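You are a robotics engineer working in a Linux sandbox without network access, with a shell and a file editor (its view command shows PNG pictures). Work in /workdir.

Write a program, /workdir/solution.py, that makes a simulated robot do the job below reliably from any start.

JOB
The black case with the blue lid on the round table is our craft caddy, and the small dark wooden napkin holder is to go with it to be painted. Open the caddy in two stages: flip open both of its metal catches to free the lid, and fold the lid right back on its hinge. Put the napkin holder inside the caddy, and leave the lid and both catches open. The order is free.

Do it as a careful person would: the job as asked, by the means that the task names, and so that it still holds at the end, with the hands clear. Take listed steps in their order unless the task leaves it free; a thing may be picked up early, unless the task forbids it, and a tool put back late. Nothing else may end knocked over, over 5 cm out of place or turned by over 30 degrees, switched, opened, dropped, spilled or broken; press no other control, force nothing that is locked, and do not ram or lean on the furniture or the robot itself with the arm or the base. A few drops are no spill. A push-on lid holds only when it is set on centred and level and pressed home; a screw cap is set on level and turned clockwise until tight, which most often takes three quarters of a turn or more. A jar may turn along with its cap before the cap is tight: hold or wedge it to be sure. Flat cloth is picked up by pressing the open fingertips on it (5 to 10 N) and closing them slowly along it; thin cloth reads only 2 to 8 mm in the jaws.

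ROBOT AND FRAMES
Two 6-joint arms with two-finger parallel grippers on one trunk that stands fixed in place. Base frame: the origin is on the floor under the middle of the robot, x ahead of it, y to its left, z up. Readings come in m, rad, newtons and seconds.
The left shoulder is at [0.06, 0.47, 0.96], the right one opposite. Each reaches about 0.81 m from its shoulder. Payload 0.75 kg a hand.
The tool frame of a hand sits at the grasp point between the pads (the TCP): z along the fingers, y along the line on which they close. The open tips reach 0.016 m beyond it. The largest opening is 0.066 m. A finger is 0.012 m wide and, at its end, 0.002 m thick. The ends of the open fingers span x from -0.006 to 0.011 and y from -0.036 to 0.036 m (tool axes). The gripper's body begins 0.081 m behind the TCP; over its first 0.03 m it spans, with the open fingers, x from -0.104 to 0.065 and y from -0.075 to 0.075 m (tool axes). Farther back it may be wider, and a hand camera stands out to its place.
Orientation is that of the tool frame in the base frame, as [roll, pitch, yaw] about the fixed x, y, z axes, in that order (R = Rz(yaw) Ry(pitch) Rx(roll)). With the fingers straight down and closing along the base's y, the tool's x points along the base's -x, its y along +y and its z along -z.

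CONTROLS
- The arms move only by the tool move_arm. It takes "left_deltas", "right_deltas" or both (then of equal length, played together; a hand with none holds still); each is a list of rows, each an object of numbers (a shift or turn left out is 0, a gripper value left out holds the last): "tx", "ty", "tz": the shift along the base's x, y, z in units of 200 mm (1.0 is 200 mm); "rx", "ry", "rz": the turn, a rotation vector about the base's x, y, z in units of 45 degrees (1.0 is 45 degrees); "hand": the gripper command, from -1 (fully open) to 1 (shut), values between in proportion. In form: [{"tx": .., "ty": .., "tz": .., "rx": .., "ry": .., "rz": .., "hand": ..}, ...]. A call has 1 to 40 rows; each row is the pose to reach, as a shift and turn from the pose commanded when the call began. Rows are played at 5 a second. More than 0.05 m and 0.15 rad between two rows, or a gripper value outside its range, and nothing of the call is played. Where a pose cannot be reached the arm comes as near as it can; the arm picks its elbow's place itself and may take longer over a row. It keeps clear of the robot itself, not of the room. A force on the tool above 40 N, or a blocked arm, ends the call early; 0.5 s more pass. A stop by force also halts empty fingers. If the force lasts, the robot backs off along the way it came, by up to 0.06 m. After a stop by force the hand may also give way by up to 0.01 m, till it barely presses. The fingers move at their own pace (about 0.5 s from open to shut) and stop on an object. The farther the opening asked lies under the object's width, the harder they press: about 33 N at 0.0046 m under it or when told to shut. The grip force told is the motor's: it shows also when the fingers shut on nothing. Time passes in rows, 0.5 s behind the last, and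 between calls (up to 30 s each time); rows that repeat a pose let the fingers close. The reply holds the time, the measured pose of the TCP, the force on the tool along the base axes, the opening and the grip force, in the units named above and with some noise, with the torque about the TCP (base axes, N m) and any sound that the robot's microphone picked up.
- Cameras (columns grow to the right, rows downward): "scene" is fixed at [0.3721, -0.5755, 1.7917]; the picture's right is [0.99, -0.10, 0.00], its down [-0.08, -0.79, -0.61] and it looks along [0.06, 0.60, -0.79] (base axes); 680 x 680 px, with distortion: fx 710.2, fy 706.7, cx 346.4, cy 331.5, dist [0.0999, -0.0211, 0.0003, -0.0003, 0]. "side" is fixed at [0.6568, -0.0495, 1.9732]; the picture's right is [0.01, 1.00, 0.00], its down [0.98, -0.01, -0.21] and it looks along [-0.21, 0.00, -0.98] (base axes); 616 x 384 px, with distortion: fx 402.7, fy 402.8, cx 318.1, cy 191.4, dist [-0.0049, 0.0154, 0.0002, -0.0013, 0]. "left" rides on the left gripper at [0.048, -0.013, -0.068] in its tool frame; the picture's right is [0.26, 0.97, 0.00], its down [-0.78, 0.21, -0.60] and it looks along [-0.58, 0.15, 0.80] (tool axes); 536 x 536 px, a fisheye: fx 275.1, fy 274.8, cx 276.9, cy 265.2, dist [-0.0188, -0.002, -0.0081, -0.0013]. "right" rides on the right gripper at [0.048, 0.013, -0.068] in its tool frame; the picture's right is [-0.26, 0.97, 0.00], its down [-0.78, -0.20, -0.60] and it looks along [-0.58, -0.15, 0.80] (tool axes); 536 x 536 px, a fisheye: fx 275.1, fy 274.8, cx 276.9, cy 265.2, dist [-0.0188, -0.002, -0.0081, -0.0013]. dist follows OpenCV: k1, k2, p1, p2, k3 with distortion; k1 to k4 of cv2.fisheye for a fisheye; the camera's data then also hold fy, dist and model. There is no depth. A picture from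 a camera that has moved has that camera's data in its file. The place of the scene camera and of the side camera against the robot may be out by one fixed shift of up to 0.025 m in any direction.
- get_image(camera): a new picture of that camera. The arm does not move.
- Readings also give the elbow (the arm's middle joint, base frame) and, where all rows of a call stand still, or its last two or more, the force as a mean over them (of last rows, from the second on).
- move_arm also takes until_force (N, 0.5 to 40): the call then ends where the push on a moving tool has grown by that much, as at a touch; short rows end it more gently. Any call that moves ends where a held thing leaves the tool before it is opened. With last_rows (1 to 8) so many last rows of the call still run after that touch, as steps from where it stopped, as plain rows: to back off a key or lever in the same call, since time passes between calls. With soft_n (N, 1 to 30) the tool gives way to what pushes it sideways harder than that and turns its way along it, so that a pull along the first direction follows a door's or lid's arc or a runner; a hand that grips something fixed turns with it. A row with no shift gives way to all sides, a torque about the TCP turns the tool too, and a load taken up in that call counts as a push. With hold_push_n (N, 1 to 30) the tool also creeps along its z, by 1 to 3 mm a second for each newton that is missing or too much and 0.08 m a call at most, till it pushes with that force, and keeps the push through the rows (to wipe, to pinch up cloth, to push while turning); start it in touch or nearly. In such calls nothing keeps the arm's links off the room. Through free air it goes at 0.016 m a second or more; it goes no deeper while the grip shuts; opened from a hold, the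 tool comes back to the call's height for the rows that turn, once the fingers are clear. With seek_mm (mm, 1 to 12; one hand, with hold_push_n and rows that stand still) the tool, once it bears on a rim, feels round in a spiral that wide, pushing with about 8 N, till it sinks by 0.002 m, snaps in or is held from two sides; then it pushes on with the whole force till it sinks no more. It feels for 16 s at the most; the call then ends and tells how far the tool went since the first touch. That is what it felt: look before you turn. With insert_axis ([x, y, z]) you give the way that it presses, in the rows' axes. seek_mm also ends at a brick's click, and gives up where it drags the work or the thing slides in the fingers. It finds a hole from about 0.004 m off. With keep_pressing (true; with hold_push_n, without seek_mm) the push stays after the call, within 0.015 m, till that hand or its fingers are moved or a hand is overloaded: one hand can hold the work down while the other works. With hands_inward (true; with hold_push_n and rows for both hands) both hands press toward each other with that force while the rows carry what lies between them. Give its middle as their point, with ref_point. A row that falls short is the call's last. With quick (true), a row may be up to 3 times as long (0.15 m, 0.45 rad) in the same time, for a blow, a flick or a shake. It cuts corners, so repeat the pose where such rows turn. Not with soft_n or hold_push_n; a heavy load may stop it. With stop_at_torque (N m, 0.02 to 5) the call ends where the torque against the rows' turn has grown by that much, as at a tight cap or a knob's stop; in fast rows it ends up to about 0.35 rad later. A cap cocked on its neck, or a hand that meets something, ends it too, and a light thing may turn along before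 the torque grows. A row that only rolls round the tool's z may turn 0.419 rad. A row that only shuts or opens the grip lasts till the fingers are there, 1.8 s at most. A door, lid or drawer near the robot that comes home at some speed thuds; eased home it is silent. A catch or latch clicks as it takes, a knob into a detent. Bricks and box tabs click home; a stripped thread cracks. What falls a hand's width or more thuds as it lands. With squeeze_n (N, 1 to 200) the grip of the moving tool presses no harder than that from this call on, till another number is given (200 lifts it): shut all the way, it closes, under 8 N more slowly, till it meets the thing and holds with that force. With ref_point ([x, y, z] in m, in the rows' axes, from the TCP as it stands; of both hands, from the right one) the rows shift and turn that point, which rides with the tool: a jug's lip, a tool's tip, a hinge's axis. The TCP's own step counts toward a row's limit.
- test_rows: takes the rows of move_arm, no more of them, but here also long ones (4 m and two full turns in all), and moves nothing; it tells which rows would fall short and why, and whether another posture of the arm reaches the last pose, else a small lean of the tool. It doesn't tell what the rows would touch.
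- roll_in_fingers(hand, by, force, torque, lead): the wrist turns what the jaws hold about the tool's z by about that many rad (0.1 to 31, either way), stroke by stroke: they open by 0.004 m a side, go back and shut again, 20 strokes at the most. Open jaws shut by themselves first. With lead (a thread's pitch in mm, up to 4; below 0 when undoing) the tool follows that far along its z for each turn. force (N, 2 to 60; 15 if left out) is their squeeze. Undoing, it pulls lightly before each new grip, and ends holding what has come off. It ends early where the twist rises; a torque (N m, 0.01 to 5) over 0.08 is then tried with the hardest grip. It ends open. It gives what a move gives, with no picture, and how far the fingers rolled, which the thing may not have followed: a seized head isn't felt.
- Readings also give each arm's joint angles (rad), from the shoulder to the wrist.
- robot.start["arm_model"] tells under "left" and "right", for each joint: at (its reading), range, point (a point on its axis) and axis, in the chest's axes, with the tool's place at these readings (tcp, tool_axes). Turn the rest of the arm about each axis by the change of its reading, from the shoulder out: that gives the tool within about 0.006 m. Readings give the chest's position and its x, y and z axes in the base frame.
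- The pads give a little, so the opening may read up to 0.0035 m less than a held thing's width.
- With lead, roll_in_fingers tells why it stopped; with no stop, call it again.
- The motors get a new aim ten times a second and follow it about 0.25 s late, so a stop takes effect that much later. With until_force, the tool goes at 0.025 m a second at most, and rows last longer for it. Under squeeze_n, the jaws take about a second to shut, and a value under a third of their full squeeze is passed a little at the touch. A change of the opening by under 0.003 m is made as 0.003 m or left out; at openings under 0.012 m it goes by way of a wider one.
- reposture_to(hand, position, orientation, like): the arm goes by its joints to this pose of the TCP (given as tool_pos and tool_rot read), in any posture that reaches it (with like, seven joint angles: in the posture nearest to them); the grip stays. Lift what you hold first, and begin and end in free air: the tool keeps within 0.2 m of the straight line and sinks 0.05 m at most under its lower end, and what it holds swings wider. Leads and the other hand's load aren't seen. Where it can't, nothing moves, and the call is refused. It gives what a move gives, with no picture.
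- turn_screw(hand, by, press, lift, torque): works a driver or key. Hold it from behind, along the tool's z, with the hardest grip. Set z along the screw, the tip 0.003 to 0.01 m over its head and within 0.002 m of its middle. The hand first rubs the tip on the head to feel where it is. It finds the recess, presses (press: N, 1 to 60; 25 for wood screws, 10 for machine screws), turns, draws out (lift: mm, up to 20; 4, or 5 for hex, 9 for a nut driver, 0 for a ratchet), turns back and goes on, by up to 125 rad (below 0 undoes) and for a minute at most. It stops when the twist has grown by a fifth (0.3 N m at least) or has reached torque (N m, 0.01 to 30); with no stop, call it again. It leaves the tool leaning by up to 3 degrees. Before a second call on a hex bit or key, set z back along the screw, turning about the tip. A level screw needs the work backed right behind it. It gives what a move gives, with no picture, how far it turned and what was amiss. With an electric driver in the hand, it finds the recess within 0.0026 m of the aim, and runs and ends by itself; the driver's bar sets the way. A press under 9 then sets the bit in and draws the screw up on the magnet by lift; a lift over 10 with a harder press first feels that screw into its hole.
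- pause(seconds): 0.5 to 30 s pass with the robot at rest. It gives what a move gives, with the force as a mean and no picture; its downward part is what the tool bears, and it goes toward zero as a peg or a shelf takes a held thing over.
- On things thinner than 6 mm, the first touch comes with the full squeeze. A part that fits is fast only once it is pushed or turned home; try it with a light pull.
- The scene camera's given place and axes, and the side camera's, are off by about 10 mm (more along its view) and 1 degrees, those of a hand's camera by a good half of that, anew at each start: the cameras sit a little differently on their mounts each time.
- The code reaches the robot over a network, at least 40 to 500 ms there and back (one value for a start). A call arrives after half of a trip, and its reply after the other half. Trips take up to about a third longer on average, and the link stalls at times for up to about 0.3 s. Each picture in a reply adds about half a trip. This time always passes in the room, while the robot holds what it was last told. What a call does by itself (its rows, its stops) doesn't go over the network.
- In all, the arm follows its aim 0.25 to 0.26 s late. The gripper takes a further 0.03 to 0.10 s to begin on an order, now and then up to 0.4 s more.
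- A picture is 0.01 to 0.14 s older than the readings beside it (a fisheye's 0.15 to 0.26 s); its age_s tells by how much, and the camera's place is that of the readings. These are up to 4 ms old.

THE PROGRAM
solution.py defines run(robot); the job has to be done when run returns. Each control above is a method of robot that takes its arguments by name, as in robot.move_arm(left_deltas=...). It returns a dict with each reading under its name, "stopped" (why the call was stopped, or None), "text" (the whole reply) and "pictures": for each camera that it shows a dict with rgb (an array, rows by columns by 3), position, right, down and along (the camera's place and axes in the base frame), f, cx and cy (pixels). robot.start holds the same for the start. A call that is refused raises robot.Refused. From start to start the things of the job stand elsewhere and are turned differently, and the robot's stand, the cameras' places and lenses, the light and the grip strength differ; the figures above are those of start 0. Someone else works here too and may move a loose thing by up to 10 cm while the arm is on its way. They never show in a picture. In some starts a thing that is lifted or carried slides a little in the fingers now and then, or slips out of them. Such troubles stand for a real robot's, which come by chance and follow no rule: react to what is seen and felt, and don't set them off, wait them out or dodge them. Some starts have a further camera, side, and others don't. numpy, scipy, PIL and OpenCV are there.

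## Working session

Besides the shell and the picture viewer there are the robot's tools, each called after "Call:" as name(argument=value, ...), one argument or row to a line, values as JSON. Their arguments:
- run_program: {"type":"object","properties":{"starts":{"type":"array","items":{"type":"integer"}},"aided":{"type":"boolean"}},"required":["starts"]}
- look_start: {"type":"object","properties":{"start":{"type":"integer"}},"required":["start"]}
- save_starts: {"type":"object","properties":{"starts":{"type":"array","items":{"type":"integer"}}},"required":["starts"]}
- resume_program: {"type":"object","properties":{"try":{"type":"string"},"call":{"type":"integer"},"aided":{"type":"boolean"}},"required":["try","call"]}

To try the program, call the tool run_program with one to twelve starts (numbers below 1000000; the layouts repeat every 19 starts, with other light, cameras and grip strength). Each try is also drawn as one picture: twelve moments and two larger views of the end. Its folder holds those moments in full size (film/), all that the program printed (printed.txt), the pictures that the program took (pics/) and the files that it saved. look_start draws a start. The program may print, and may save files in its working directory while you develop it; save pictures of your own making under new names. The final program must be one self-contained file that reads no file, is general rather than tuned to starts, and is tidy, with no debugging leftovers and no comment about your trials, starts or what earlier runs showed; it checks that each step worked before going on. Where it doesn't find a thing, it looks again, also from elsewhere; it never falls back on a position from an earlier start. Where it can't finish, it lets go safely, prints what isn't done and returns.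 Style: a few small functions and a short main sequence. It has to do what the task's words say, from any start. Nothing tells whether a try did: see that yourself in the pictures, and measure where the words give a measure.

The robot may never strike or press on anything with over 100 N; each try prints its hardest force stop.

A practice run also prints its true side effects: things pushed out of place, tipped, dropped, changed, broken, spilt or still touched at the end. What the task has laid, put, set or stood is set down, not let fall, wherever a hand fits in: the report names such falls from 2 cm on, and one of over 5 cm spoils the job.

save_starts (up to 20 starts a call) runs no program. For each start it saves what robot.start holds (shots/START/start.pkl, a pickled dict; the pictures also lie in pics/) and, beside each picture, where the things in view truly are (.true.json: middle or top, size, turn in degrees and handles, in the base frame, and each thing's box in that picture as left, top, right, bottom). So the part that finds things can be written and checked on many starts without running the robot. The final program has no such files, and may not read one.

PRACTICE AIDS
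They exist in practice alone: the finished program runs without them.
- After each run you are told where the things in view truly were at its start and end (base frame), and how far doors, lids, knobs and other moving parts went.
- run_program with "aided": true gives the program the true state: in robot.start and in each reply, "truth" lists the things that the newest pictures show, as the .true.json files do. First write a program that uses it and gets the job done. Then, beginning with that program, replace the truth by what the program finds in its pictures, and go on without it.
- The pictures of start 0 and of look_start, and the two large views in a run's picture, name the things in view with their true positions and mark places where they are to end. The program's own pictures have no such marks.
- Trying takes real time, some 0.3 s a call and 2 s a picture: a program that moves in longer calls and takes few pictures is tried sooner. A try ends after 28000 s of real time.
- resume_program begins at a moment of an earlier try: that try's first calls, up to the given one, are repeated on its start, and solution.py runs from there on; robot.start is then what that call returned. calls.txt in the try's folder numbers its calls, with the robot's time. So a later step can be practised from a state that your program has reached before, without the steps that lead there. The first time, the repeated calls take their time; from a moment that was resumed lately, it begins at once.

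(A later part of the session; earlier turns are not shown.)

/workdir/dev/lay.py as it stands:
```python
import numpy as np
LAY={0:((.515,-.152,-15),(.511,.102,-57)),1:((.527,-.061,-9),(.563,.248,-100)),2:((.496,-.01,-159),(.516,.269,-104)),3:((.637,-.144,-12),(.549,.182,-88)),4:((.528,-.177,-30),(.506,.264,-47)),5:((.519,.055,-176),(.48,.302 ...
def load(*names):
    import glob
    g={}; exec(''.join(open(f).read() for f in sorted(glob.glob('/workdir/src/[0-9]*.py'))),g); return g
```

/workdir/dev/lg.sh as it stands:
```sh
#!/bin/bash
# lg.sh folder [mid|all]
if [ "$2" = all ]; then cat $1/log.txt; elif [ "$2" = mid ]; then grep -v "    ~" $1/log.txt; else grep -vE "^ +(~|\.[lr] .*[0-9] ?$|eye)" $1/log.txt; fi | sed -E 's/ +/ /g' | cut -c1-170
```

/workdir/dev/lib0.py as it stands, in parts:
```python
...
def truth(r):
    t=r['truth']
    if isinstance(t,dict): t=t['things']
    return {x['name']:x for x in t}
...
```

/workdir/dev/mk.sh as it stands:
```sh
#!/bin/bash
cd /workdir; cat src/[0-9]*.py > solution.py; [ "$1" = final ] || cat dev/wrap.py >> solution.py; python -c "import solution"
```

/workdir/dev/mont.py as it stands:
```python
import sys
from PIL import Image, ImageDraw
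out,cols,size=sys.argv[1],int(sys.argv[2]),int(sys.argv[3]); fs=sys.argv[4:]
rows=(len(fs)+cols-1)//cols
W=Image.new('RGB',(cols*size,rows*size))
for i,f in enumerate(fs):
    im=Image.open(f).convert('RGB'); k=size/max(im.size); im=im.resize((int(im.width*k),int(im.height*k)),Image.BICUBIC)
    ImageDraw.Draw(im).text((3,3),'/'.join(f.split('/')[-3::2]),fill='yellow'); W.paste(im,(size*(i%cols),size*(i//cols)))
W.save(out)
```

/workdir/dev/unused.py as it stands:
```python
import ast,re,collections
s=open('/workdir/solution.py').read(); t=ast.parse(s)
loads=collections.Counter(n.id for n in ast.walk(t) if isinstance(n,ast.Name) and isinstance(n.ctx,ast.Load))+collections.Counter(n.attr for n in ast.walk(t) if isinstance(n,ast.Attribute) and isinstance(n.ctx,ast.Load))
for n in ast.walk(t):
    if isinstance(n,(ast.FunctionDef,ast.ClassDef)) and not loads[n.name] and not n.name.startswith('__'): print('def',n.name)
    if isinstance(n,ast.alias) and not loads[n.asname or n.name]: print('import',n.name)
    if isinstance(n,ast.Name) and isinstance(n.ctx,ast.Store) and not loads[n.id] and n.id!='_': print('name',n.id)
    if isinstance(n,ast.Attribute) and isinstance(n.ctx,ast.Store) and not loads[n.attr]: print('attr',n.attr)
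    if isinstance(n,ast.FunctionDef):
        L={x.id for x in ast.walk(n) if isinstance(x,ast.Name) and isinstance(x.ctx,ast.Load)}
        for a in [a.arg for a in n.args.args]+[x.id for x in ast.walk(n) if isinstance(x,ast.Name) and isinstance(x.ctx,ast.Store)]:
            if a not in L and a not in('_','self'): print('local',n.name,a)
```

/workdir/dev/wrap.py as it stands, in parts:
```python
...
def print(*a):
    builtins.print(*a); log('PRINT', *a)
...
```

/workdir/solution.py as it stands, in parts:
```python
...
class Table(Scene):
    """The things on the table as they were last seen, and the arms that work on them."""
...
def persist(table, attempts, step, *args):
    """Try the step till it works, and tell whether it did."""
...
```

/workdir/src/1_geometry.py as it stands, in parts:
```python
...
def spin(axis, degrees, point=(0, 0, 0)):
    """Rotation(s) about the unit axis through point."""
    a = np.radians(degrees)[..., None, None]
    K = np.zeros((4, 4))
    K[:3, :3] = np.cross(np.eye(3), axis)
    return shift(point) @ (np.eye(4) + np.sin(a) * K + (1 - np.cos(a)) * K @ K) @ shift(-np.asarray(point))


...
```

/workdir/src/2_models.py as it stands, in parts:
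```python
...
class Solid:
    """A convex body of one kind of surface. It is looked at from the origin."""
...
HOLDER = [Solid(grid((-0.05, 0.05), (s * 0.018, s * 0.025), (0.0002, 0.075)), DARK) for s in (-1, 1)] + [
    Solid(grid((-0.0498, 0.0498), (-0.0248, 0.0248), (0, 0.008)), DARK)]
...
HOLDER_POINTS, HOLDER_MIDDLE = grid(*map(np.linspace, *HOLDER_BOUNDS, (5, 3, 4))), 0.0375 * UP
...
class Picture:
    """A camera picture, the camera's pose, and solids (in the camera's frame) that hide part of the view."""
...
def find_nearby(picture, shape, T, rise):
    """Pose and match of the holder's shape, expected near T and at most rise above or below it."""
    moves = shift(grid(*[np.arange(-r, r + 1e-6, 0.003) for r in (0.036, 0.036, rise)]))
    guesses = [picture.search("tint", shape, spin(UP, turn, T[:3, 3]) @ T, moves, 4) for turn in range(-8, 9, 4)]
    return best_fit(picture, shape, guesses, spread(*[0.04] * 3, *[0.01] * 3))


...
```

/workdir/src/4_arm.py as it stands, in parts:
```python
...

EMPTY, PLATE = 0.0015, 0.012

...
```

View /workdir/view/a.png

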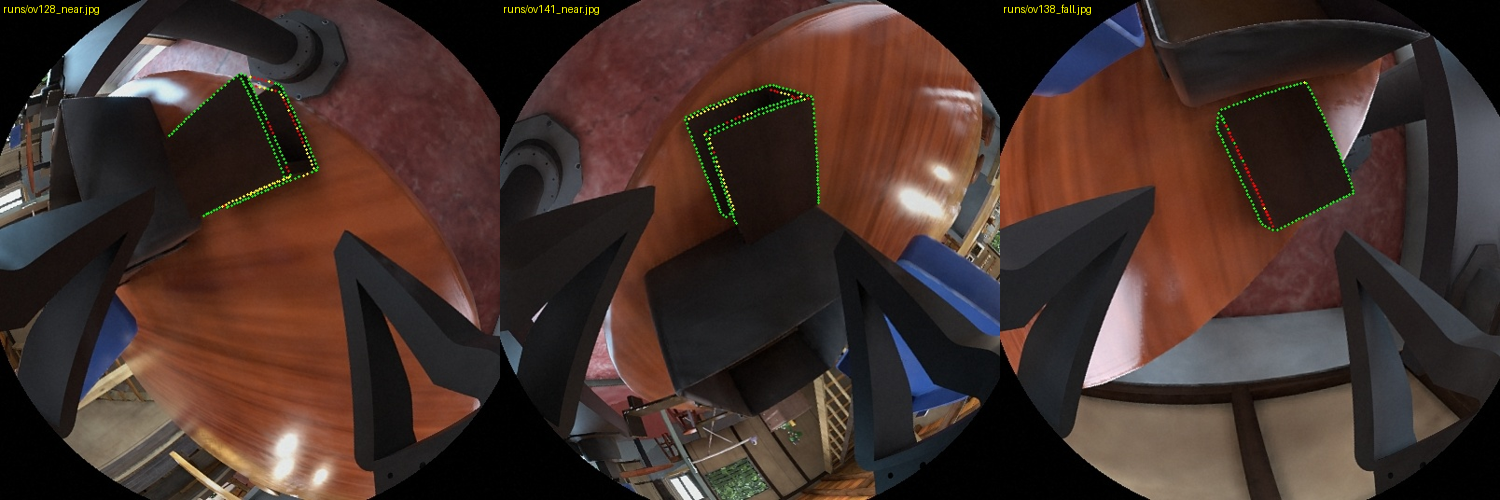

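```bash
cd /workdir; dev/mk.sh; cat dev/py; head -20 dev/p8.py; cat > dev/t60.py <<'EOF'
from p8 import *
import pickle,glob
for g in sorted(glob.glob('/workdir/runs/0[345]*/near*.pkl')):
    try: lens,ps,cover,shape,T,a,truth=pickle.load(open(g,'rb'))
    except Exception as e: continue
    if T[2,2]>0.9 or len(shape)>3: continue
    p=Picture(lens); p.pose=ps; p.cover=[Solid(*c) for c in cover]
    out=[]
    for F in (np.eye(4), spin(V,180.,HOLDER_MIDDLE)):
        out.append(find_nearby(p,HOLDER,T@F,0.015)[1])
    print(g[14:],np.round(T[2,:3]),np.round(out,2), truth and (truth.get('tilt')))
EOF
cd dev; ./py t60.py; grep -h -B1 -A3 "pressed 4" /workdir/runs/05[01]*/log.txt | grep -oE "w[0-9.]+" | sort | uniq -c | awk '{printf "%s:%s ",$2,$1}'
```

```text
#!/bin/bash
OMP_NUM_THREADS=1 PYTHONPATH=/workdir/dev:$PYTHONPATH exec python "$@"
# offline: plan costs on random layouts
from lay import *; G=load(); globals().update(G); import sys,time
from multiprocessing import Pool
P=lambda t:shift([t[0],t[1],TABLE])@spin(UP,float(t[2]))
class Fake(Scene):
    def free_sides(self): return list(SHOULDER)
def layout(s):
    if s<19: return LAY[s]
    r=np.random.default_rng(s)
    while True:
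        c=(r.uniform(.49,.65),r.uniform(-.3,.09),r.uniform(-195,15)); h=(r.uniform(.42,.62),r.uniform(.1,.39),r.uniform(-180,180))
        if min(np.hypot(c[0]-.06,c[1]-y) for y in (-.47,.47))>.70: continue
        if distance(apply(P(h),HOLDER_POINTS),[(P(c),(-.2,-.13,0),(.2,.106,.2))]).min()>.07 and from_edge(P(h))>.06: return c,h
def one(s):
    c,h=layout(s); t=Fake(); t.caddy=t.home=P(c); t.holder=P(h); o=[f'{s:3} ({c[0]:.2f} {c[1]:.2f} {c[2]:.0f})']; W=[]
    def slide(t,target):
        p,k=plan_slide(t,target); o.append(f'{k.__name__[5].upper()}{p.cost:.1f}{p.side[0]}{1000*apart(t.caddy,target)[0]:.0f}'); t.caddy=target; W.append(p.cost)
    G['slide_caddy']=slide
    for u in sorted(CATCHES,key=lambda u:-apply(t.caddy,u*U)[0]):
        make_reachable(t,partial(catch_cost,u),places_round(t.caddy,np.linspace(0.025,0.25,10)))
034_start81/near169.pkl [-1.  0.  0.] [0.9  0.66] 90
052_start336/near128.pkl [-0.  1.  0.] [0.75 0.72] 90
052_start336/near141.pkl [ 0.  1. -0.] [0.72 0.73] 90
052_start336/near156.pkl [-0.  1.  0.] [0.75 0.71] 90
052_start336/near168.pkl [0. 1. 0.] [0.72 0.74] 90
052_start336/near184.pkl [ 0.  1. -0.] [0.72 0.74] 90
052_start336/near199.pkl [-0.  1.  0.] [0.73 0.74] 90
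052_start336/near211.pkl [0. 1. 0.] [0.77 0.69] 90
w21.5:1 w21.6:7 w21.7:3 w21.8:16 w21.9:4 w22.0:7 w22.1:19 w22.2:8 w22.3:15 w22.5:1 w22.6:1 w22.7:1 w22.8:1 w22.9:1 w23.0:1 w23.3:1 w23.4:1 w23.5:1 
```

```bash
cd /workdir; sed -i 's/^EMPTY, PLATE = 0.0015, 0.012/EMPTY, PLATE = 0.0015, 0.016/' src/4_arm.py; cat dev/res.sh; ls dev/*.py | tr '\n' ' '; ls -t dev/b*.py | head -3
```

```text
#!/bin/bash
# res.sh folder call body.py : build a resume program; body defines go(table)
cd /workdir; dev/mk.sh; cat $3 >> solution.py
python - >> solution.py <<P
import base64
print("import base64\n_BLOB = base64.b64decode(%r)" % base64.b64encode(open("$1/state%03d.pkl" % $2,'rb').read()))
print("def _run(robot):\n    _S['calls'] += $2\n    go(_restore(robot, _BLOB))")
P
python -c "import solution"
dev/an4.py dev/ba.py dev/ba2.py dev/c1.py dev/ch.py dev/drag.py dev/drop.py dev/drop2.py dev/e1.py dev/e10.py dev/e2.py dev/e3.py dev/e4.py dev/e5.py dev/e50.py dev/e51.py dev/e52.py dev/e53.py dev/e54.py dev/e55.py dev/e56.py dev/e6.py dev/e60.py dev/e61.py dev/e62.py dev/e63.py dev/e64.py dev/e65.py dev/e66.py dev/e67.py dev/e68.py dev/e69.py dev/e7.py dev/e8.py dev/e9.py dev/ed.py dev/f1.py dev/f2.py dev/g1.py dev/h1.py dev/h2.py dev/h3.py dev/h4.py dev/h5.py dev/h6.py dev/k1.py dev/k2.py dev/lay.py dev/lib0.py dev/lib1.py dev/mont.py dev/noside.py dev/p1.py dev/p2.py dev/p3.py dev/p4.py dev/p5.py dev/p6.py dev/p7.py dev/p8.py dev/plot.py dev/q1.py dev/q2.py dev/q3.py dev/r1.py dev/r2.py dev/s1.py dev/s2.py dev/s3.py dev/s60.py dev/s61.py dev/snag.py dev/t1.py dev/t2.py dev/t50.py dev/t51.py dev/t52.py dev/t53.py dev/t54.py dev/t55.py dev/t56.py dev/t57.py dev/t58.py dev/t59.py dev/t60.py dev/t61.py dev/trk0.py dev/unused.py dev/v1.py dev/v2.py dev/v3.py dev/v4.py dev/v5.py dev/v6.py dev/vis0.py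 dev/wrap.py dev/x1.py dev/x2.py dev/x_drag.py dev/x_slant.py dev/x_tug.py dev/ba2.py
dev/ba.py
```

```bash
cd /workdir; grep -n "^EMPTY" src/4_arm.py; cat > dev/x3.py <<'EOF'
def go(table):
    ok = persist(table, 7, stow_holder)
    print("stowed", ok)
    persist(table, 4, Table.withdraw)
EOF
dev/res.sh /workdir/runs/052_start336 134 dev/x3.py; tail -c 300 solution.py
```

```text
5:EMPTY, PLATE = 0.0015, 0.016
FLBEsEhpRoEYlDgLOH5mThINC/+kc6/Zn37j+jKmFTJmhSvwAyHCsuD2i/MHNOc23N6L85+VVAoezJv2X1XBslJ+O/AO+tnmmCe79+vyVKworivzXTA6f4McO/hSHDFp6i6T8QZZcqPjWyPwAAAAAAAAAAAAAAAAAAAAAAAAAAAAAAAAAAAAAAAPA/lHSUYmiIaIpoEUMISRl4ujU/7D+UhpRSlHV1hpQu')
def _run(robot):
    _S['calls'] += 134
    go(_restore(robot, _BLOB))
```

Call:
resume_program(
  try="052_start336",
  call=134,
  aided=true,
)

```text
start 336: the program ran to its end; ended at 550 s after 70 calls; force stops 0; side effects: none; picture: runs/053_start336/film.png
truly, at the start (base frame, m): left catch of the tool box middle [0.384, 0.051, 0.987], turned to -0.0 degrees (shut 0.0, open 95.0); right catch of the tool box middle [0.508, -0.136, 0.987], turned to -0.0 degrees (shut 0.0, open 95.0); tool box lid middle [0.538, 0.018, 0.997], turned to -0.0 degrees (shut 0.0, open 105.0); napkin holder middle [0.569, 0.329, 0.867], turned 118.0 degrees; tool box middle [0.539, 0.019, 0.891], turned -56.0 degrees; blue reel of thread middle [0.5, -0.325, 0.85], turned 90.0 degrees
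truly, at the end (base frame, m): left catch of the tool box middle [0.321, 0.058, 0.93], turned to 95.0 degrees (shut 0.0, open 95.0); right catch of the tool box middle [0.403, -0.15, 0.93], turned to 95.0 degrees (shut 0.0, open 95.0); tool box lid middle [0.677, 0.078, 1.047], turned to 105.0 degrees (shut 0.0, open 105.0); napkin holder middle [0.453, 0.063, 0.871], turned 111.0 degrees; tool box middle [0.515, 0.014, 0.891], turned -69.0 degrees
truly, parts that move: left catch of the tool box turns from 0 (shut) to 95 (open) degrees: -0 at the start, -0 to 95 on the way, 95 at the end; right catch of the tool box turns from 0 (shut) to 95 (open) degrees: -0 at the start, -0 to 95 on the way, 95 at the end; tool box lid turns from 0 (shut) to 105 (open) degrees: -0 at the start, -0 to 105 on the way, 105 at the end
Setback: the fingers missed the napkin holder.
Setback: the fingers missed the napkin holder.
Setback: the fingers missed the napkin holder.
Setback: the napkin holder has slid in the fingers.
stowed True
```

```bash
cd /workdir; dev/lg.sh runs/053_start336 mid | grep -E "pick |PRINT|w[0-9]\.|w1[0-9]\.|fallen" | cut -c1-120 | head -40; dev/mk.sh final; awk 'length>120' solution.py | wc -l; python dev/unused.py; wc -l solution.py; grep -nE "open\(|pickle|truth|DEV" solution.py; cp -r src src_053; cp solution.py final_053.py
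```

```text
 fallen #138 m0.66 at [467 311 830] [451 277 858] [-0. 1. -0.] [0.45, 0.279, 0.855]115.0/90
 pick 7.0 left -45
 .l #144 n3 tip[-292 35 53] F[13 4 -2] w0.0 d0.464 
PRINT Setback: the fingers missed the napkin holder.
 fallen #150 m0.79 at [451 277 830] [426 245 860] [0. 1. 0.] [0.424, 0.247, 0.855]112.0/90
 pick 11.6 left 30
 .l #156 n3 tip[-271 -2 47] F[-3 3 10] w17.0 d0.248 
PRINT Setback: the fingers missed the napkin holder.
 fallen #163 m0.85 at [426 245 830] [424 250 858] [-0. 1. 0.] [0.423, 0.254, 0.855]111.0/90
 pick 7.2 left -45
 .l #169 n3 tip[-279 3 53] F[7 2 0] w0.0 d0.451 
PRINT Setback: the fingers missed the napkin holder.
 fallen #175 m0.84 at [424 250 830] [399 243 858] [0. 1. 0.] [0.398, 0.245, 0.855]116.0/90
 pick 33.2 left 15
 .l #181 n3 tip[-272 -28 49] F[-4 11 13] w14.5 d0.292 
 .l #182 n7 tip[-309 -16 78] F[ 3 -7 -12] w6.4 d0.261 
 .l #185 n49 tip[-121 -14 193] F[-19 17 -10] w6.4 d0.590 
PRINT Setback: the napkin holder has slid in the fingers.
 .l #190 n25 tip[-90 -19 205] F[ 18 -17 4] w6.4 d0.574 
 .l #194 n8 tip[-90 -17 90] F[ 2 -2 5] w6.4 d0.526 
 .l #195 n8 tip[-87 -18 63] F[-1 3 6] w6.4 d0.519 
 .l #196 n2 tip[-86 -18 62] F[2 0 7] w6.4 d0.519 
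 .l #198 n2 tip[-86 -18 62] F[-3 3 4] w6.4 d0.519 
 fallen #203 m0.90 at [449 63 834] [451 61 874] [-0. -0. 1.] [0.453, 0.063, 0.871]111.0/0
PRINT stowed True
0
def run
1728 solution.py
```

Call:
run_program(
  starts=[437,438,439,440,441,442,443,444,445,446,447,448],
)

```text
start 437: the program ran to its end; ended at 286 s after 125 calls; force stops 0; side effects: none; picture: runs/054_start437/film.png
truly, at the start (base frame, m): left catch of the tool box middle [0.378, -0.231, 0.987], turned to -0.0 degrees (shut 0.0, open 95.0); right catch of the tool box middle [0.594, -0.289, 0.987], turned to -0.0 degrees (shut 0.0, open 95.0); tool box lid middle [0.515, -0.153, 0.997], turned to -0.0 degrees (shut 0.0, open 105.0); napkin holder middle [0.511, 0.102, 0.867], turned -57.0 degrees; tool box middle [0.515, -0.152, 0.891], turned -15.0 degrees; blue reel of thread middle [0.5, -0.522, 0.85], turned 90.0 degrees
truly, at the end (base frame, m): left catch of the tool box middle [0.367, -0.274, 0.93], turned to 95.0 degrees (shut 0.0, open 95.0); right catch of the tool box middle [0.582, -0.337, 0.93], turned to 95.0 degrees (shut 0.0, open 95.0); tool box lid middle [0.57, 0.02, 1.047], turned to 105.0 degrees (shut 0.0, open 105.0); napkin holder middle [0.513, -0.166, 0.871], turned 164.0 degrees; tool box middle [0.52, -0.148, 0.891], turned -16.0 degrees
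truly, parts that move: left catch of the tool box turns from 0 (shut) to 95 (open) degrees: -0 at the start, -0 to 95 on the way, 95 at the end; right catch of the tool box turns from 0 (shut) to 95 (open) degrees: -0 at the start, -0 to 95 on the way, 95 at the end; tool box lid turns from 0 (shut) to 105 (open) degrees: -0 at the start, -0 to 105 on the way, 105 at the end
Setback: the fingers missed the napkin holder.

start 438: the program ran to its end; ended at 332 s after 130 calls; force stops 0; side effects: none; picture: runs/054_start438/film.png
truly, at the start (base frame, m): left catch of the tool box middle [0.399, -0.153, 0.987], turned to -0.0 degrees (shut 0.0, open 95.0); right catch of the tool box middle [0.62, -0.189, 0.987], turned to -0.0 degrees (shut 0.0, open 95.0); tool box lid middle [0.527, -0.062, 0.997], turned to -0.0 degrees (shut 0.0, open 105.0); napkin holder middle [0.563, 0.248, 0.867], turned -100.0 degrees; tool box middle [0.527, -0.061, 0.891], turned -9.0 degrees
truly, at the end (base frame, m): left catch of the tool box middle [0.362, -0.2, 0.93], turned to 95.0 degrees (shut 0.0, open 95.0); right catch of the tool box middle [0.583, -0.237, 0.93], turned to 95.0 degrees (shut 0.0, open 95.0); tool box lid middle [0.527, 0.116, 1.047], turned to 105.0 degrees (shut 0.0, open 105.0); napkin holder middle [0.484, -0.05, 0.871], turned -26.0 degrees; tool box middle [0.499, -0.056, 0.891], turned -9.0 degrees
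truly, parts that move: left catch of the tool box turns from 0 (shut) to 95 (open) degrees: -0 at the start, -0 to 95 on the way, 95 at the end; right catch of the tool box turns from 0 (shut) to 95 (open) degrees: -0 at the start, -0 to 95 on the way, 95 at the end; tool box lid turns from 0 (shut) to 105 (open) degrees: -0 at the start, -0 to 105 on the way, 105 at the end

start 439: the program ran to its end; ended at 410 s after 135 calls; force stops 0; side effects: none; picture: runs/054_start439/film.png
truly, at the start (base frame, m): left catch of the tool box middle [0.562, 0.134, 0.987], turned to -0.0 degrees (shut 0.0, open 95.0); right catch of the tool box middle [0.352, 0.055, 0.987], turned to -0.0 degrees (shut 0.0, open 95.0); tool box lid middle [0.496, -0.009, 0.997], turned to -0.0 degrees (shut 0.0, open 105.0); napkin holder middle [0.516, 0.269, 0.867], turned -104.0 degrees; tool box middle [0.496, -0.01, 0.891], turned -159.0 degrees; blue reel of thread middle [0.5, -0.378, 0.85], turned 90.0 degrees
truly, at the end (base frame, m): left catch of the tool box middle [0.555, 0.17, 0.93], turned to 95.0 degrees (shut 0.0, open 95.0); right catch of the tool box middle [0.338, 0.112, 0.93], turned to 95.0 degrees (shut 0.0, open 95.0); tool box lid middle [0.488, -0.017, 0.997], turned to -0.0 degrees (shut 0.0, open 105.0); napkin holder middle [0.516, 0.269, 0.867], turned -104.0 degrees; tool box middle [0.489, -0.018, 0.891], turned -165.0 degrees
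truly, parts that move: left catch of the tool box turns from 0 (shut) to 95 (open) degrees: -0 at the start, -0 to 95 on the way, 95 at the end; right catch of the tool box turns from 0 (shut) to 95 (open) degrees: -0 at the start, -0 to 95 on the way, 95 at the end; tool box lid turns from 0 (shut) to 105 (open) degrees: -0 at the start, -0 to -0 on the way, -0 at the end
Setback: the hand doesn't see the caddy where it should be.
Setback: the hand doesn't see the caddy where it should be.
Setback: the hand doesn't see the caddy where it should be.
Setback: the hand doesn't see the caddy where it should be.
Setback: the hand doesn't see the caddy where it should be.
Setback: the hand doesn't see the caddy where it should be.
Not done: the lid and the napkin holder.

start 440: the program ran to its end; ended at 369 s after 156 calls; force stops 0; side effects: none; picture: runs/054_start440/film.png
truly, at the start (base frame, m): left catch of the tool box middle [0.504, -0.229, 0.987], turned to -0.0 degrees (shut 0.0, open 95.0); right catch of the tool box middle [0.723, -0.277, 0.987], turned to -0.0 degrees (shut 0.0, open 95.0); tool box lid middle [0.637, -0.145, 0.997], turned to -0.0 degrees (shut 0.0, open 105.0); napkin holder middle [0.549, 0.182, 0.867], turned -88.0 degrees; tool box middle [0.637, -0.144, 0.891], turned -12.0 degrees
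truly, at the end (base frame, m): left catch of the tool box middle [0.472, -0.299, 0.93], turned to 95.0 degrees (shut 0.0, open 95.0); right catch of the tool box middle [0.691, -0.345, 0.93], turned to 95.0 degrees (shut 0.0, open 95.0); tool box lid middle [0.651, 0.01, 1.047], turned to 105.0 degrees (shut 0.0, open 105.0); napkin holder middle [0.621, -0.16, 0.871], turned -176.0 degrees; tool box middle [0.616, -0.161, 0.891], turned -12.0 degrees
truly, parts that move: left catch of the tool box turns from 0 (shut) to 95 (open) degrees: -0 at the start, -0 to 95 on the way, 95 at the end; right catch of the tool box turns from 0 (shut) to 95 (open) degrees: -0 at the start, -0 to 95 on the way, 95 at the end; tool box lid turns from 0 (shut) to 105 (open) degrees: -0 at the start, -0 to 105 on the way, 105 at the end
Setback: the fingers missed the napkin holder.

start 441: the program ran to its end; ended at 247 s after 109 calls; force stops 0; side effects: none; picture: runs/054_start441/film.png
truly, at the start (base frame, m): left catch of the tool box middle [0.375, -0.217, 0.987], turned to -0.0 degrees (shut 0.0, open 95.0); right catch of the tool box middle [0.568, -0.33, 0.987], turned to -0.0 degrees (shut 0.0, open 95.0); tool box lid middle [0.527, -0.178, 0.997], turned to -0.0 degrees (shut 0.0, open 105.0); napkin holder middle [0.506, 0.264, 0.867], turned -47.0 degrees; tool box middle [0.528, -0.177, 0.891], turned -30.0 degrees; blue reel of thread middle [0.457, -0.4, 0.85], turned 90.0 degrees
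truly, at the end (base frame, m): left catch of the tool box middle [0.36, -0.252, 0.93], turned to 95.0 degrees (shut 0.0, open 95.0); right catch of the tool box middle [0.552, -0.368, 0.93], turned to 95.0 degrees (shut 0.0, open 95.0); tool box lid middle [0.631, -0.019, 1.047], turned to 105.0 degrees (shut 0.0, open 105.0); napkin holder middle [0.547, -0.17, 0.871], turned 164.0 degrees; tool box middle [0.541, -0.169, 0.891], turned -31.0 degrees
truly, parts that move: left catch of the tool box turns from 0 (shut) to 95 (open) degrees: -0 at the start, -0 to 95 on the way, 95 at the end; right catch of the tool box turns from 0 (shut) to 95 (open) degrees: -0 at the start, -0 to 95 on the way, 95 at the end; tool box lid turns from 0 (shut) to 105 (open) degrees: -0 at the start, -0 to 105 on the way, 105 at the end

start 442: the program ran to its end; ended at 313 s after 144 calls; force stops 0; side effects: none; picture: runs/054_start442/film.png
truly, at the start (base frame, m): left catch of the tool box middle [0.622, 0.175, 0.987], turned to -0.0 degrees (shut 0.0, open 95.0); right catch of the tool box middle [0.399, 0.158, 0.987], turned to -0.0 degrees (shut 0.0, open 95.0); tool box lid middle [0.519, 0.056, 0.997], turned to -0.0 degrees (shut 0.0, open 105.0); napkin holder middle [0.48, 0.302, 0.867], turned 37.0 degrees; tool box middle [0.519, 0.055, 0.891], turned -176.0 degrees; blue reel of thread middle [0.464, -0.4, 0.85], turned 90.0 degrees
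truly, at the end (base frame, m): left catch of the tool box middle [0.622, 0.201, 0.93], turned to 95.0 degrees (shut 0.0, open 95.0); right catch of the tool box middle [0.398, 0.212, 0.93], turned to 95.0 degrees (shut 0.0, open 95.0); tool box lid middle [0.494, -0.132, 1.047], turned to 105.0 degrees (shut 0.0, open 105.0); napkin holder middle [0.429, 0.044, 0.871], turned 133.0 degrees; tool box middle [0.502, 0.042, 0.891], turned 177.0 degrees
truly, parts that move: left catch of the tool box turns from 0 (shut) to 95 (open) degrees: -0 at the start, -0 to 95 on the way, 95 at the end; right catch of the tool box turns from 0 (shut) to 95 (open) degrees: -0 at the start, -0 to 95 on the way, 95 at the end; tool box lid turns from 0 (shut) to 105 (open) degrees: -0 at the start, -0 to 105 on the way, 105 at the end

start 443: the program ran to its end; ended at 338 s after 147 calls; force stops 0; side effects: none; picture: runs/054_start443/film.png
truly, at the start (base frame, m): left catch of the tool box middle [0.491, -0.206, 0.987], turned to -0.0 degrees (shut 0.0, open 95.0); right catch of the tool box middle [0.66, -0.353, 0.987], turned to -0.0 degrees (shut 0.0, open 95.0); tool box lid middle [0.648, -0.196, 0.997], turned to -0.0 degrees (shut 0.0, open 105.0); napkin holder middle [0.544, 0.286, 0.867], turned 60.0 degrees; tool box middle [0.649, -0.195, 0.891], turned -41.0 degrees; blue reel of thread middle [0.55, -0.484, 0.85], turned 90.0 degrees
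truly, at the end (base frame, m): left catch of the tool box middle [0.434, -0.255, 0.93], turned to 95.0 degrees (shut 0.0, open 95.0); right catch of the tool box middle [0.605, -0.399, 0.93], turned to 95.0 degrees (shut 0.0, open 95.0); tool box lid middle [0.737, -0.067, 1.047], turned to 105.0 degrees (shut 0.0, open 105.0); napkin holder middle [0.642, -0.186, 0.871], turned -9.0 degrees; tool box middle [0.625, -0.201, 0.891], turned -40.0 degrees
truly, parts that move: left catch of the tool box turns from 0 (shut) to 95 (open) degrees: -0 at the start, -0 to 95 on the way, 95 at the end; right catch of the tool box turns from 0 (shut) to 95 (open) degrees: -0 at the start, -0 to 95 on the way, 95 at the end; tool box lid turns from 0 (shut) to 105 (open) degrees: -0 at the start, -0 to 105 on the way, 105 at the end

start 444: the program ran to its end; ended at 365 s after 145 calls; force stops 0; side effects: none; picture: runs/054_start444/film.png
truly, at the start (base frame, m): left catch of the tool box middle [0.711, -0.17, 0.987], turned to -0.0 degrees (shut 0.0, open 95.0); right catch of the tool box middle [0.49, -0.208, 0.987], turned to -0.0 degrees (shut 0.0, open 95.0); tool box lid middle [0.619, -0.298, 0.997], turned to -0.0 degrees (shut 0.0, open 105.0); napkin holder middle [0.569, 0.132, 0.867], turned -155.0 degrees; tool box middle [0.619, -0.299, 0.891], turned -170.0 degrees; table window left curtain middle [0.603, 0.616, 1.288], slid to 0.0 (shut 0.0, open 0.2)
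truly, at the end (base frame, m): left catch of the tool box middle [0.704, -0.121, 0.93], turned to 95.0 degrees (shut 0.0, open 95.0); right catch of the tool box middle [0.482, -0.156, 0.93], turned to 95.0 degrees (shut 0.0, open 95.0); tool box lid middle [0.646, -0.474, 1.047], turned to 105.0 degrees (shut 0.0, open 105.0); napkin holder middle [0.624, -0.322, 0.871], turned 9.0 degrees; tool box middle [0.619, -0.301, 0.891], turned -171.0 degrees
truly, parts that move: left catch of the tool box turns from 0 (shut) to 95 (open) degrees: -0 at the start, -0 to 95 on the way, 95 at the end; right catch of the tool box turns from 0 (shut) to 95 (open) degrees: -0 at the start, -0 to 95 on the way, 95 at the end; tool box lid turns from 0 (shut) to 105 (open) degrees: -0 at the start, -0 to 105 on the way, 105 at the end; table window left curtain slides from 0 (shut) to 200 (open) mm: 0 at the start, 0 to 0 on the way, 0 at the end

start 445: the program ran to its end; ended at 334 s after 144 calls; force stops 0; side effects: none; picture: runs/054_start445/film.png
truly, at the start (base frame, m): left catch of the tool box middle [0.588, 0.008, 0.987], turned to -0.0 degrees (shut 0.0, open 95.0); right catch of the tool box middle [0.492, -0.195, 0.987], turned to -0.0 degrees (shut 0.0, open 95.0); tool box lid middle [0.64, -0.141, 0.997], turned to -0.0 degrees (shut 0.0, open 105.0); napkin holder middle [0.617, 0.196, 0.867], turned -10.0 degrees; tool box middle [0.641, -0.141, 0.891], turned -115.0 degrees; blue reel of thread middle [0.55, -0.471, 0.85], turned 90.0 degrees
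truly, at the end (base frame, m): left catch of the tool box middle [0.513, 0.023, 0.93], turned to 95.0 degrees (shut 0.0, open 95.0); right catch of the tool box middle [0.416, -0.179, 0.93], turned to 95.0 degrees (shut 0.0, open 95.0); tool box lid middle [0.77, -0.225, 1.047], turned to 105.0 degrees (shut 0.0, open 105.0); napkin holder middle [0.659, -0.06, 0.871], turned -130.0 degrees; tool box middle [0.613, -0.149, 0.891], turned -116.0 degrees
truly, parts that move: left catch of the tool box turns from 0 (shut) to 95 (open) degrees: -0 at the start, -0 to 95 on the way, 95 at the end; right catch of the tool box turns from 0 (shut) to 95 (open) degrees: -0 at the start, -0 to 95 on the way, 95 at the end; tool box lid turns from 0 (shut) to 105 (open) degrees: -0 at the start, -0 to 105 on the way, 105 at the end

start 446: the program ran to its end; ended at 417 s after 168 calls; force stops 1, the hardest at 41 N; side effects: none; picture: runs/054_start446/film.png
truly, at the start (base frame, m): left catch of the tool box middle [0.641, -0.207, 0.987], turned to 0.0 degrees (shut 0.0, open 95.0); right catch of the tool box middle [0.424, -0.151, 0.987], turned to 0.0 degrees (shut 0.0, open 95.0); tool box lid middle [0.505, -0.286, 0.997], turned to -0.0 degrees (shut 0.0, open 105.0); napkin holder middle [0.528, 0.26, 0.867], turned -69.0 degrees; tool box middle [0.505, -0.287, 0.891], turned 166.0 degrees; blue reel of thread middle [0.546, -0.5, 0.85], turned 90.0 degrees; table window left curtain middle [0.603, 0.716, 1.288], slid to 0.0 (shut 0.0, open 0.2)
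truly, at the end (base frame, m): left catch of the tool box middle [0.654, -0.152, 0.93], turned to 95.0 degrees (shut 0.0, open 95.0); right catch of the tool box middle [0.437, -0.098, 0.93], turned to 95.0 degrees (shut 0.0, open 95.0); tool box lid middle [0.464, -0.454, 1.047], turned to 105.0 degrees (shut 0.0, open 105.0); napkin holder middle [0.504, -0.305, 0.871], turned 166.0 degrees; tool box middle [0.506, -0.284, 0.891], turned 166.0 degrees
truly, parts that move: left catch of the tool box turns from 0 (shut) to 95 (open) degrees: 0 at the start, 0 to 95 on the way, 95 at the end; right catch of the tool box turns from 0 (shut) to 95 (open) degrees: 0 at the start, 0 to 95 on the way, 95 at the end; tool box lid turns from 0 (shut) to 105 (open) degrees: -0 at the start, -0 to 105 on the way, 105 at the end; table window left curtain slides from 0 (shut) to 200 (open) mm: 0 at the start, 0 to 0 on the way, 0 at the end
Setback: the napkin holder slipped out of the fingers.

start 447: the program ran to its end; ended at 346 s after 137 calls; force stops 0; side effects: none; picture: runs/054_start447/film.png
truly, at the start (base frame, m): left catch of the tool box middle [0.45, -0.17, 0.987], turned to -0.0 degrees (shut 0.0, open 95.0); right catch of the tool box middle [0.674, -0.163, 0.987], turned to -0.0 degrees (shut 0.0, open 95.0); tool box lid middle [0.558, -0.056, 0.997], turned to -0.0 degrees (shut 0.0, open 105.0); napkin holder middle [0.529, 0.391, 0.867], turned -44.0 degrees; tool box middle [0.558, -0.055, 0.891], turned 2.0 degrees; blue reel of thread middle [0.468, -0.3, 0.85], turned 90.0 degrees
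truly, at the end (base frame, m): left catch of the tool box middle [0.425, -0.222, 0.93], turned to 95.0 degrees (shut 0.0, open 95.0); right catch of the tool box middle [0.649, -0.212, 0.93], turned to 95.0 degrees (shut 0.0, open 95.0); tool box lid middle [0.521, 0.122, 1.047], turned to 105.0 degrees (shut 0.0, open 105.0); napkin holder middle [0.605, -0.045, 0.871], turned -162.0 degrees; tool box middle [0.529, -0.053, 0.891], turned 3.0 degrees
truly, parts that move: left catch of the tool box turns from 0 (shut) to 95 (open) degrees: -0 at the start, -0 to 95 on the way, 95 at the end; right catch of the tool box turns from 0 (shut) to 95 (open) degrees: -0 at the start, -0 to 95 on the way, 95 at the end; tool box lid turns from 0 (shut) to 105 (open) degrees: -0 at the start, -0 to 105 on the way, 105 at the end

start 448: the program ran to its end; ended at 1695 s after 343 calls; force stops 0; side effects: napkin holder on the floor; picture: runs/054_start448/film.png
truly, at the start (base frame, m): left catch of the tool box middle [0.526, 0.053, 0.987], turned to -0.0 degrees (shut 0.0, open 95.0); right catch of the tool box middle [0.364, -0.102, 0.987], turned to -0.0 degrees (shut 0.0, open 95.0); tool box lid middle [0.521, -0.104, 0.997], turned to -0.0 degrees (shut 0.0, open 105.0); napkin holder middle [0.541, 0.234, 0.867], turned -49.0 degrees; tool box middle [0.522, -0.105, 0.891], turned -136.0 degrees; blue reel of thread middle [0.5, -0.469, 0.85], turned 90.0 degrees
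truly, at the end (base frame, m): left catch of the tool box middle [0.531, 0.095, 0.93], turned to 95.0 degrees (shut 0.0, open 95.0); right catch of the tool box middle [0.341, -0.024, 0.93], turned to 95.0 degrees (shut 0.0, open 95.0); tool box lid middle [0.615, -0.252, 1.047], turned to 105.0 degrees (shut 0.0, open 105.0); tool box middle [0.523, -0.104, 0.891], turned -148.0 degrees
truly, parts that move: left catch of the tool box turns from 0 (shut) to 95 (open) degrees: -0 at the start, -0 to 95 on the way, 95 at the end; right catch of the tool box turns from 0 (shut) to 95 (open) degrees: -0 at the start, -0 to 95 on the way, 95 at the end; tool box lid turns from 0 (shut) to 105 (open) degrees: -0 at the start, -0 to 105 on the way, 105 at the end
Setback: the napkin holder slipped out of the fingers.
Setback: the napkin holder is not to be seen.
Setback: the napkin holder is not to be seen.
Setback: the napkin holder is not to be seen.
Setback: the napkin holder is not to be seen.
Setback: the napkin holder is not to be seen.
Setback: the napkin holder is not to be seen.
Setback: the napkin holder is not to be seen.
Not done: the napkin holder is not in the caddy.
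```

```bash
cd /workdir; ls runs/054_start439/pics/*.png | xargs -n1 basename | tr '\n' ' '; echo; sed -n '70,135p' runs/054_start439/calls.txt | tr '\n' ';'; echo; ls runs/054_start448/pics/*.png | xargs -n1 basename | head -70 | tr '\n' ' '; ls runs/054_start448/film
```

```text
000_left.png 000_right.png 000_scene.png 000_side.png 001_scene.png 002_side.png 011_right.png 012_scene.png 013_scene.png 016_scene.png 017_right.png 024_scene.png 029_scene.png 035_scene.png 036_left.png 048_scene.png 049_left.png 051_scene.png 052_left.png 058_scene.png 059_left.png 060_scene.png 066_scene.png 067_right.png 081_scene.png 082_right.png 086_scene.png 087_left.png 093_scene.png 094_left.png 095_scene.png 096_scene.png 099_scene.png 100_left.png 101_scene.png 102_side.png 103_scene.png 104_scene.png 107_scene.png 108_left.png 109_scene.png 110_side.png 111_scene.png 112_scene.png 115_scene.png 116_left.png 117_scene.png 118_side.png 119_scene.png 120_scene.png 123_scene.png 124_left.png 125_scene.png 126_side.png 127_scene.png 128_scene.png 131_scene.png 132_left.png 133_scene.png 134_side.png 135_scene.png 136_scene.png 139_scene.png 140_left.png 141_scene.png 144_scene.png 145_right.png 152_scene.png 156_scene.png 
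70 149.8 s get_image;71 150.2 s get_image;72 151.7 s move_arm;73 157.9 s move_arm;74 160.1 s move_arm;75 162.1 s move_arm;76 162.2 s get_image;77 162.6 s get_image;78 162.8 s get_image;79 163.3 s get_image;80 201.3 s move_arm;81 201.4 s get_image;82 201.8 s get_image;83 202.0 s get_image;84 202.2 s get_image;85 202.3 s get_image;86 202.7 s get_image;87 235.9 s move_arm;88 236.0 s get_image;89 236.3 s get_image;90 236.6 s get_image;91 236.8 s get_image;92 236.9 s get_image;93 237.3 s get_image;94 270.5 s move_arm;95 270.6 s get_image;96 271.0 s get_image;97 271.2 s get_image;98 271.4 s get_image;99 271.5 s get_image;100 271.9 s get_image;101 305.1 s move_arm;102 305.2 s get_image;103 305.5 s get_image;104 305.8 s get_image;105 305.9 s get_image;106 306.1 s get_image;107 306.4 s get_image;108 339.6 s move_arm;109 339.7 s get_image;110 340.1 s get_image;111 340.4 s get_image;112 340.5 s get_image;113 340.7 s get_image;114 341.0 s get_image;115 374.2 s move_arm;116 374.3 s get_image;117 374.7 s get_image;118 374.9 s get_image;119 382.2 s move_arm;120 387.9 s move_arm;121 388.0 s get_image;122 388.4 s get_image;123 389.7 s move_arm;124 390.7 s move_arm;125 391.6 s move_arm;126 393.4 s move_arm;127 394.8 s move_arm;128 397.2 s move_arm;129 397.3 s get_image;130 400.2 s move_arm;131 401.6 s move_arm;132 402.7 s move_arm;133 402.8 s get_image;134 404.8 s move_arm;135 409.6 s move_arm;
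000_left.png 000_right.png 000_scene.png 000_side.png 001_scene.png 002_side.png 011_right.png 012_scene.png 013_scene.png 016_scene.png 017_right.png 025_scene.png 030_scene.png 034_scene.png 035_right.png 046_scene.png 047_right.png 050_scene.png 051_right.png 057_scene.png 058_right.png 059_scene.png 061_scene.png 062_right.png 071_scene.png 072_right.png 074_scene.png 075_right.png 081_scene.png 082_right.png 083_scene.png 084_scene.png 087_scene.png 088_right.png 097_scene.png 101_scene.png 104_scene.png 105_right.png 118_scene.png 119_side.png 120_scene.png 121_scene.png 122_scene.png 124_left.png 132_left.png 135_scene.png 143_right.png 146_right.png 150_scene.png 152_right.png 153_side.png 158_right.png 162_left.png 164_left.png 168_left.png 172_right.png 176_right.png 178_right.png 179_scene.png 183_right.png 186_right.png 189_scene.png 191_right.png 192_side.png 196_right.png 199_left.png 203_left.png 205_left.png 209_right.png 213_right.png 00_0s.png
01_45s.png
02_119s.png
03_215s.png
04_335s.png
05_486s.png
06_711s.png
07_912s.png
08_1121s.png
09_1275s.png
10_1537s.png
11_1695s.pngxargs: basename: terminated by signal 13
```

View /workdir/runs/054_start439/film.png

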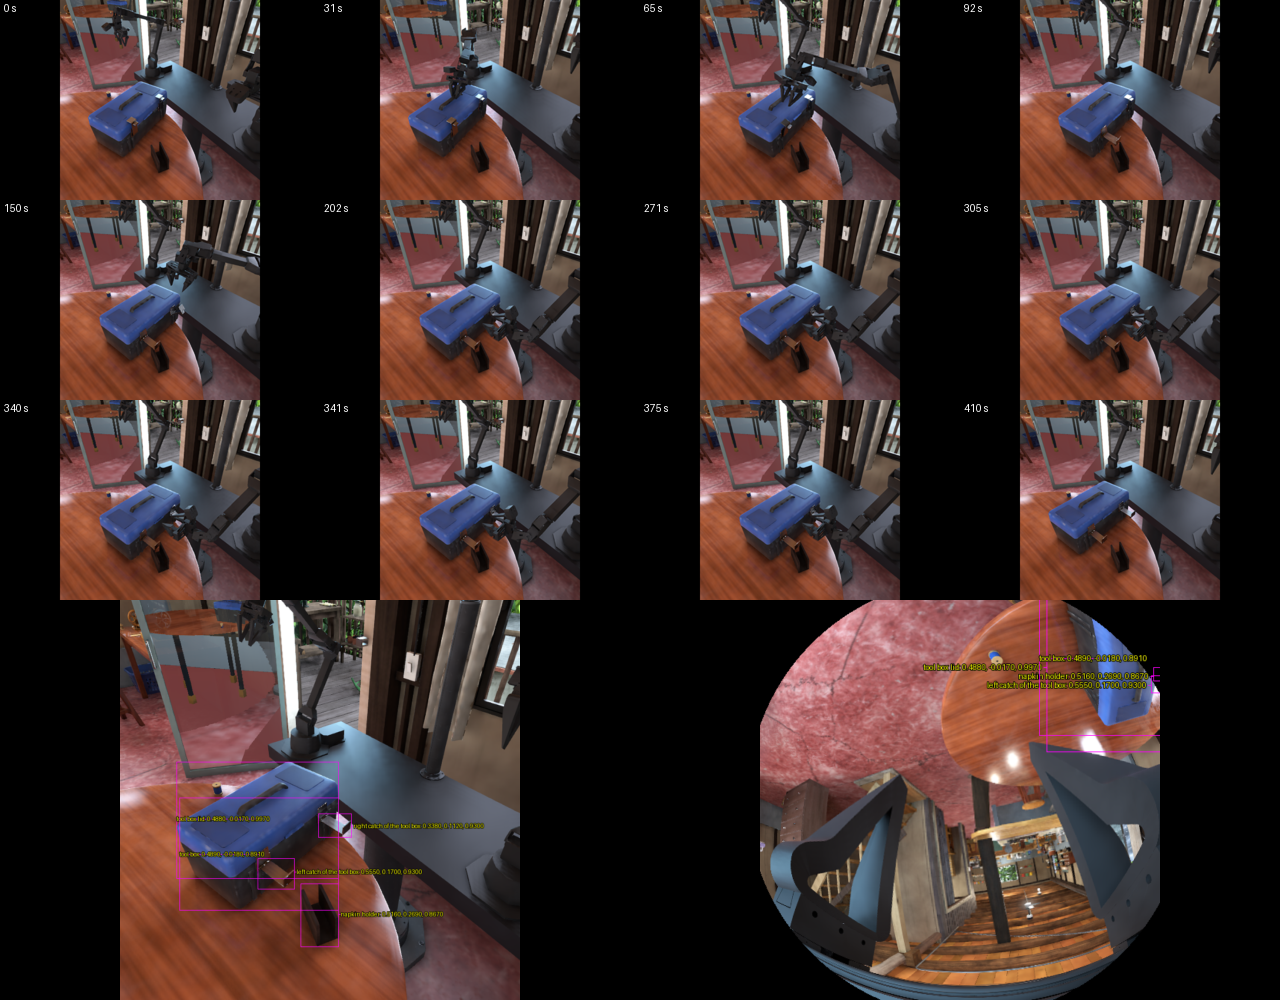

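```bash
cd /workdir; python dev/mont.py view/a.png 3 500 runs/054_start439/pics/094_left.png runs/054_start439/pics/100_left.png runs/054_start439/pics/099_scene.png; python dev/mont.py view/b.png 3 500 runs/054_start448/pics/{122_scene,124_left,132_left,135_scene,143_right,153_side}.png; sed -n '80,112p' runs/054_start448/calls.txt | tr '\n' ';'
```

```text
80 174.9 s move_arm;81 175.2 s get_image;82 177.2 s move_arm;83 178.7 s move_arm;84 180.1 s move_arm;85 180.4 s get_image;86 184.7 s move_arm;87 187.3 s move_arm;88 187.6 s get_image;89 188.3 s get_image;90 189.9 s move_arm;91 191.9 s move_arm;92 193.1 s move_arm;93 194.7 s move_arm;94 196.3 s move_arm;95 200.6 s move_arm;96 202.2 s move_arm;97 204.8 s move_arm;98 207.0 s move_arm;99 214.7 s move_arm;100 214.9 s get_image;101 215.4 s get_image;102 215.8 s get_image;103 216.4 s get_image;104 217.1 s get_image;105 224.9 s move_arm;106 225.2 s get_image;107 228.9 s move_arm;108 230.1 s move_arm;109 231.7 s move_arm;110 233.3 s move_arm;111 234.9 s move_arm;112 236.7 s move_arm;
```

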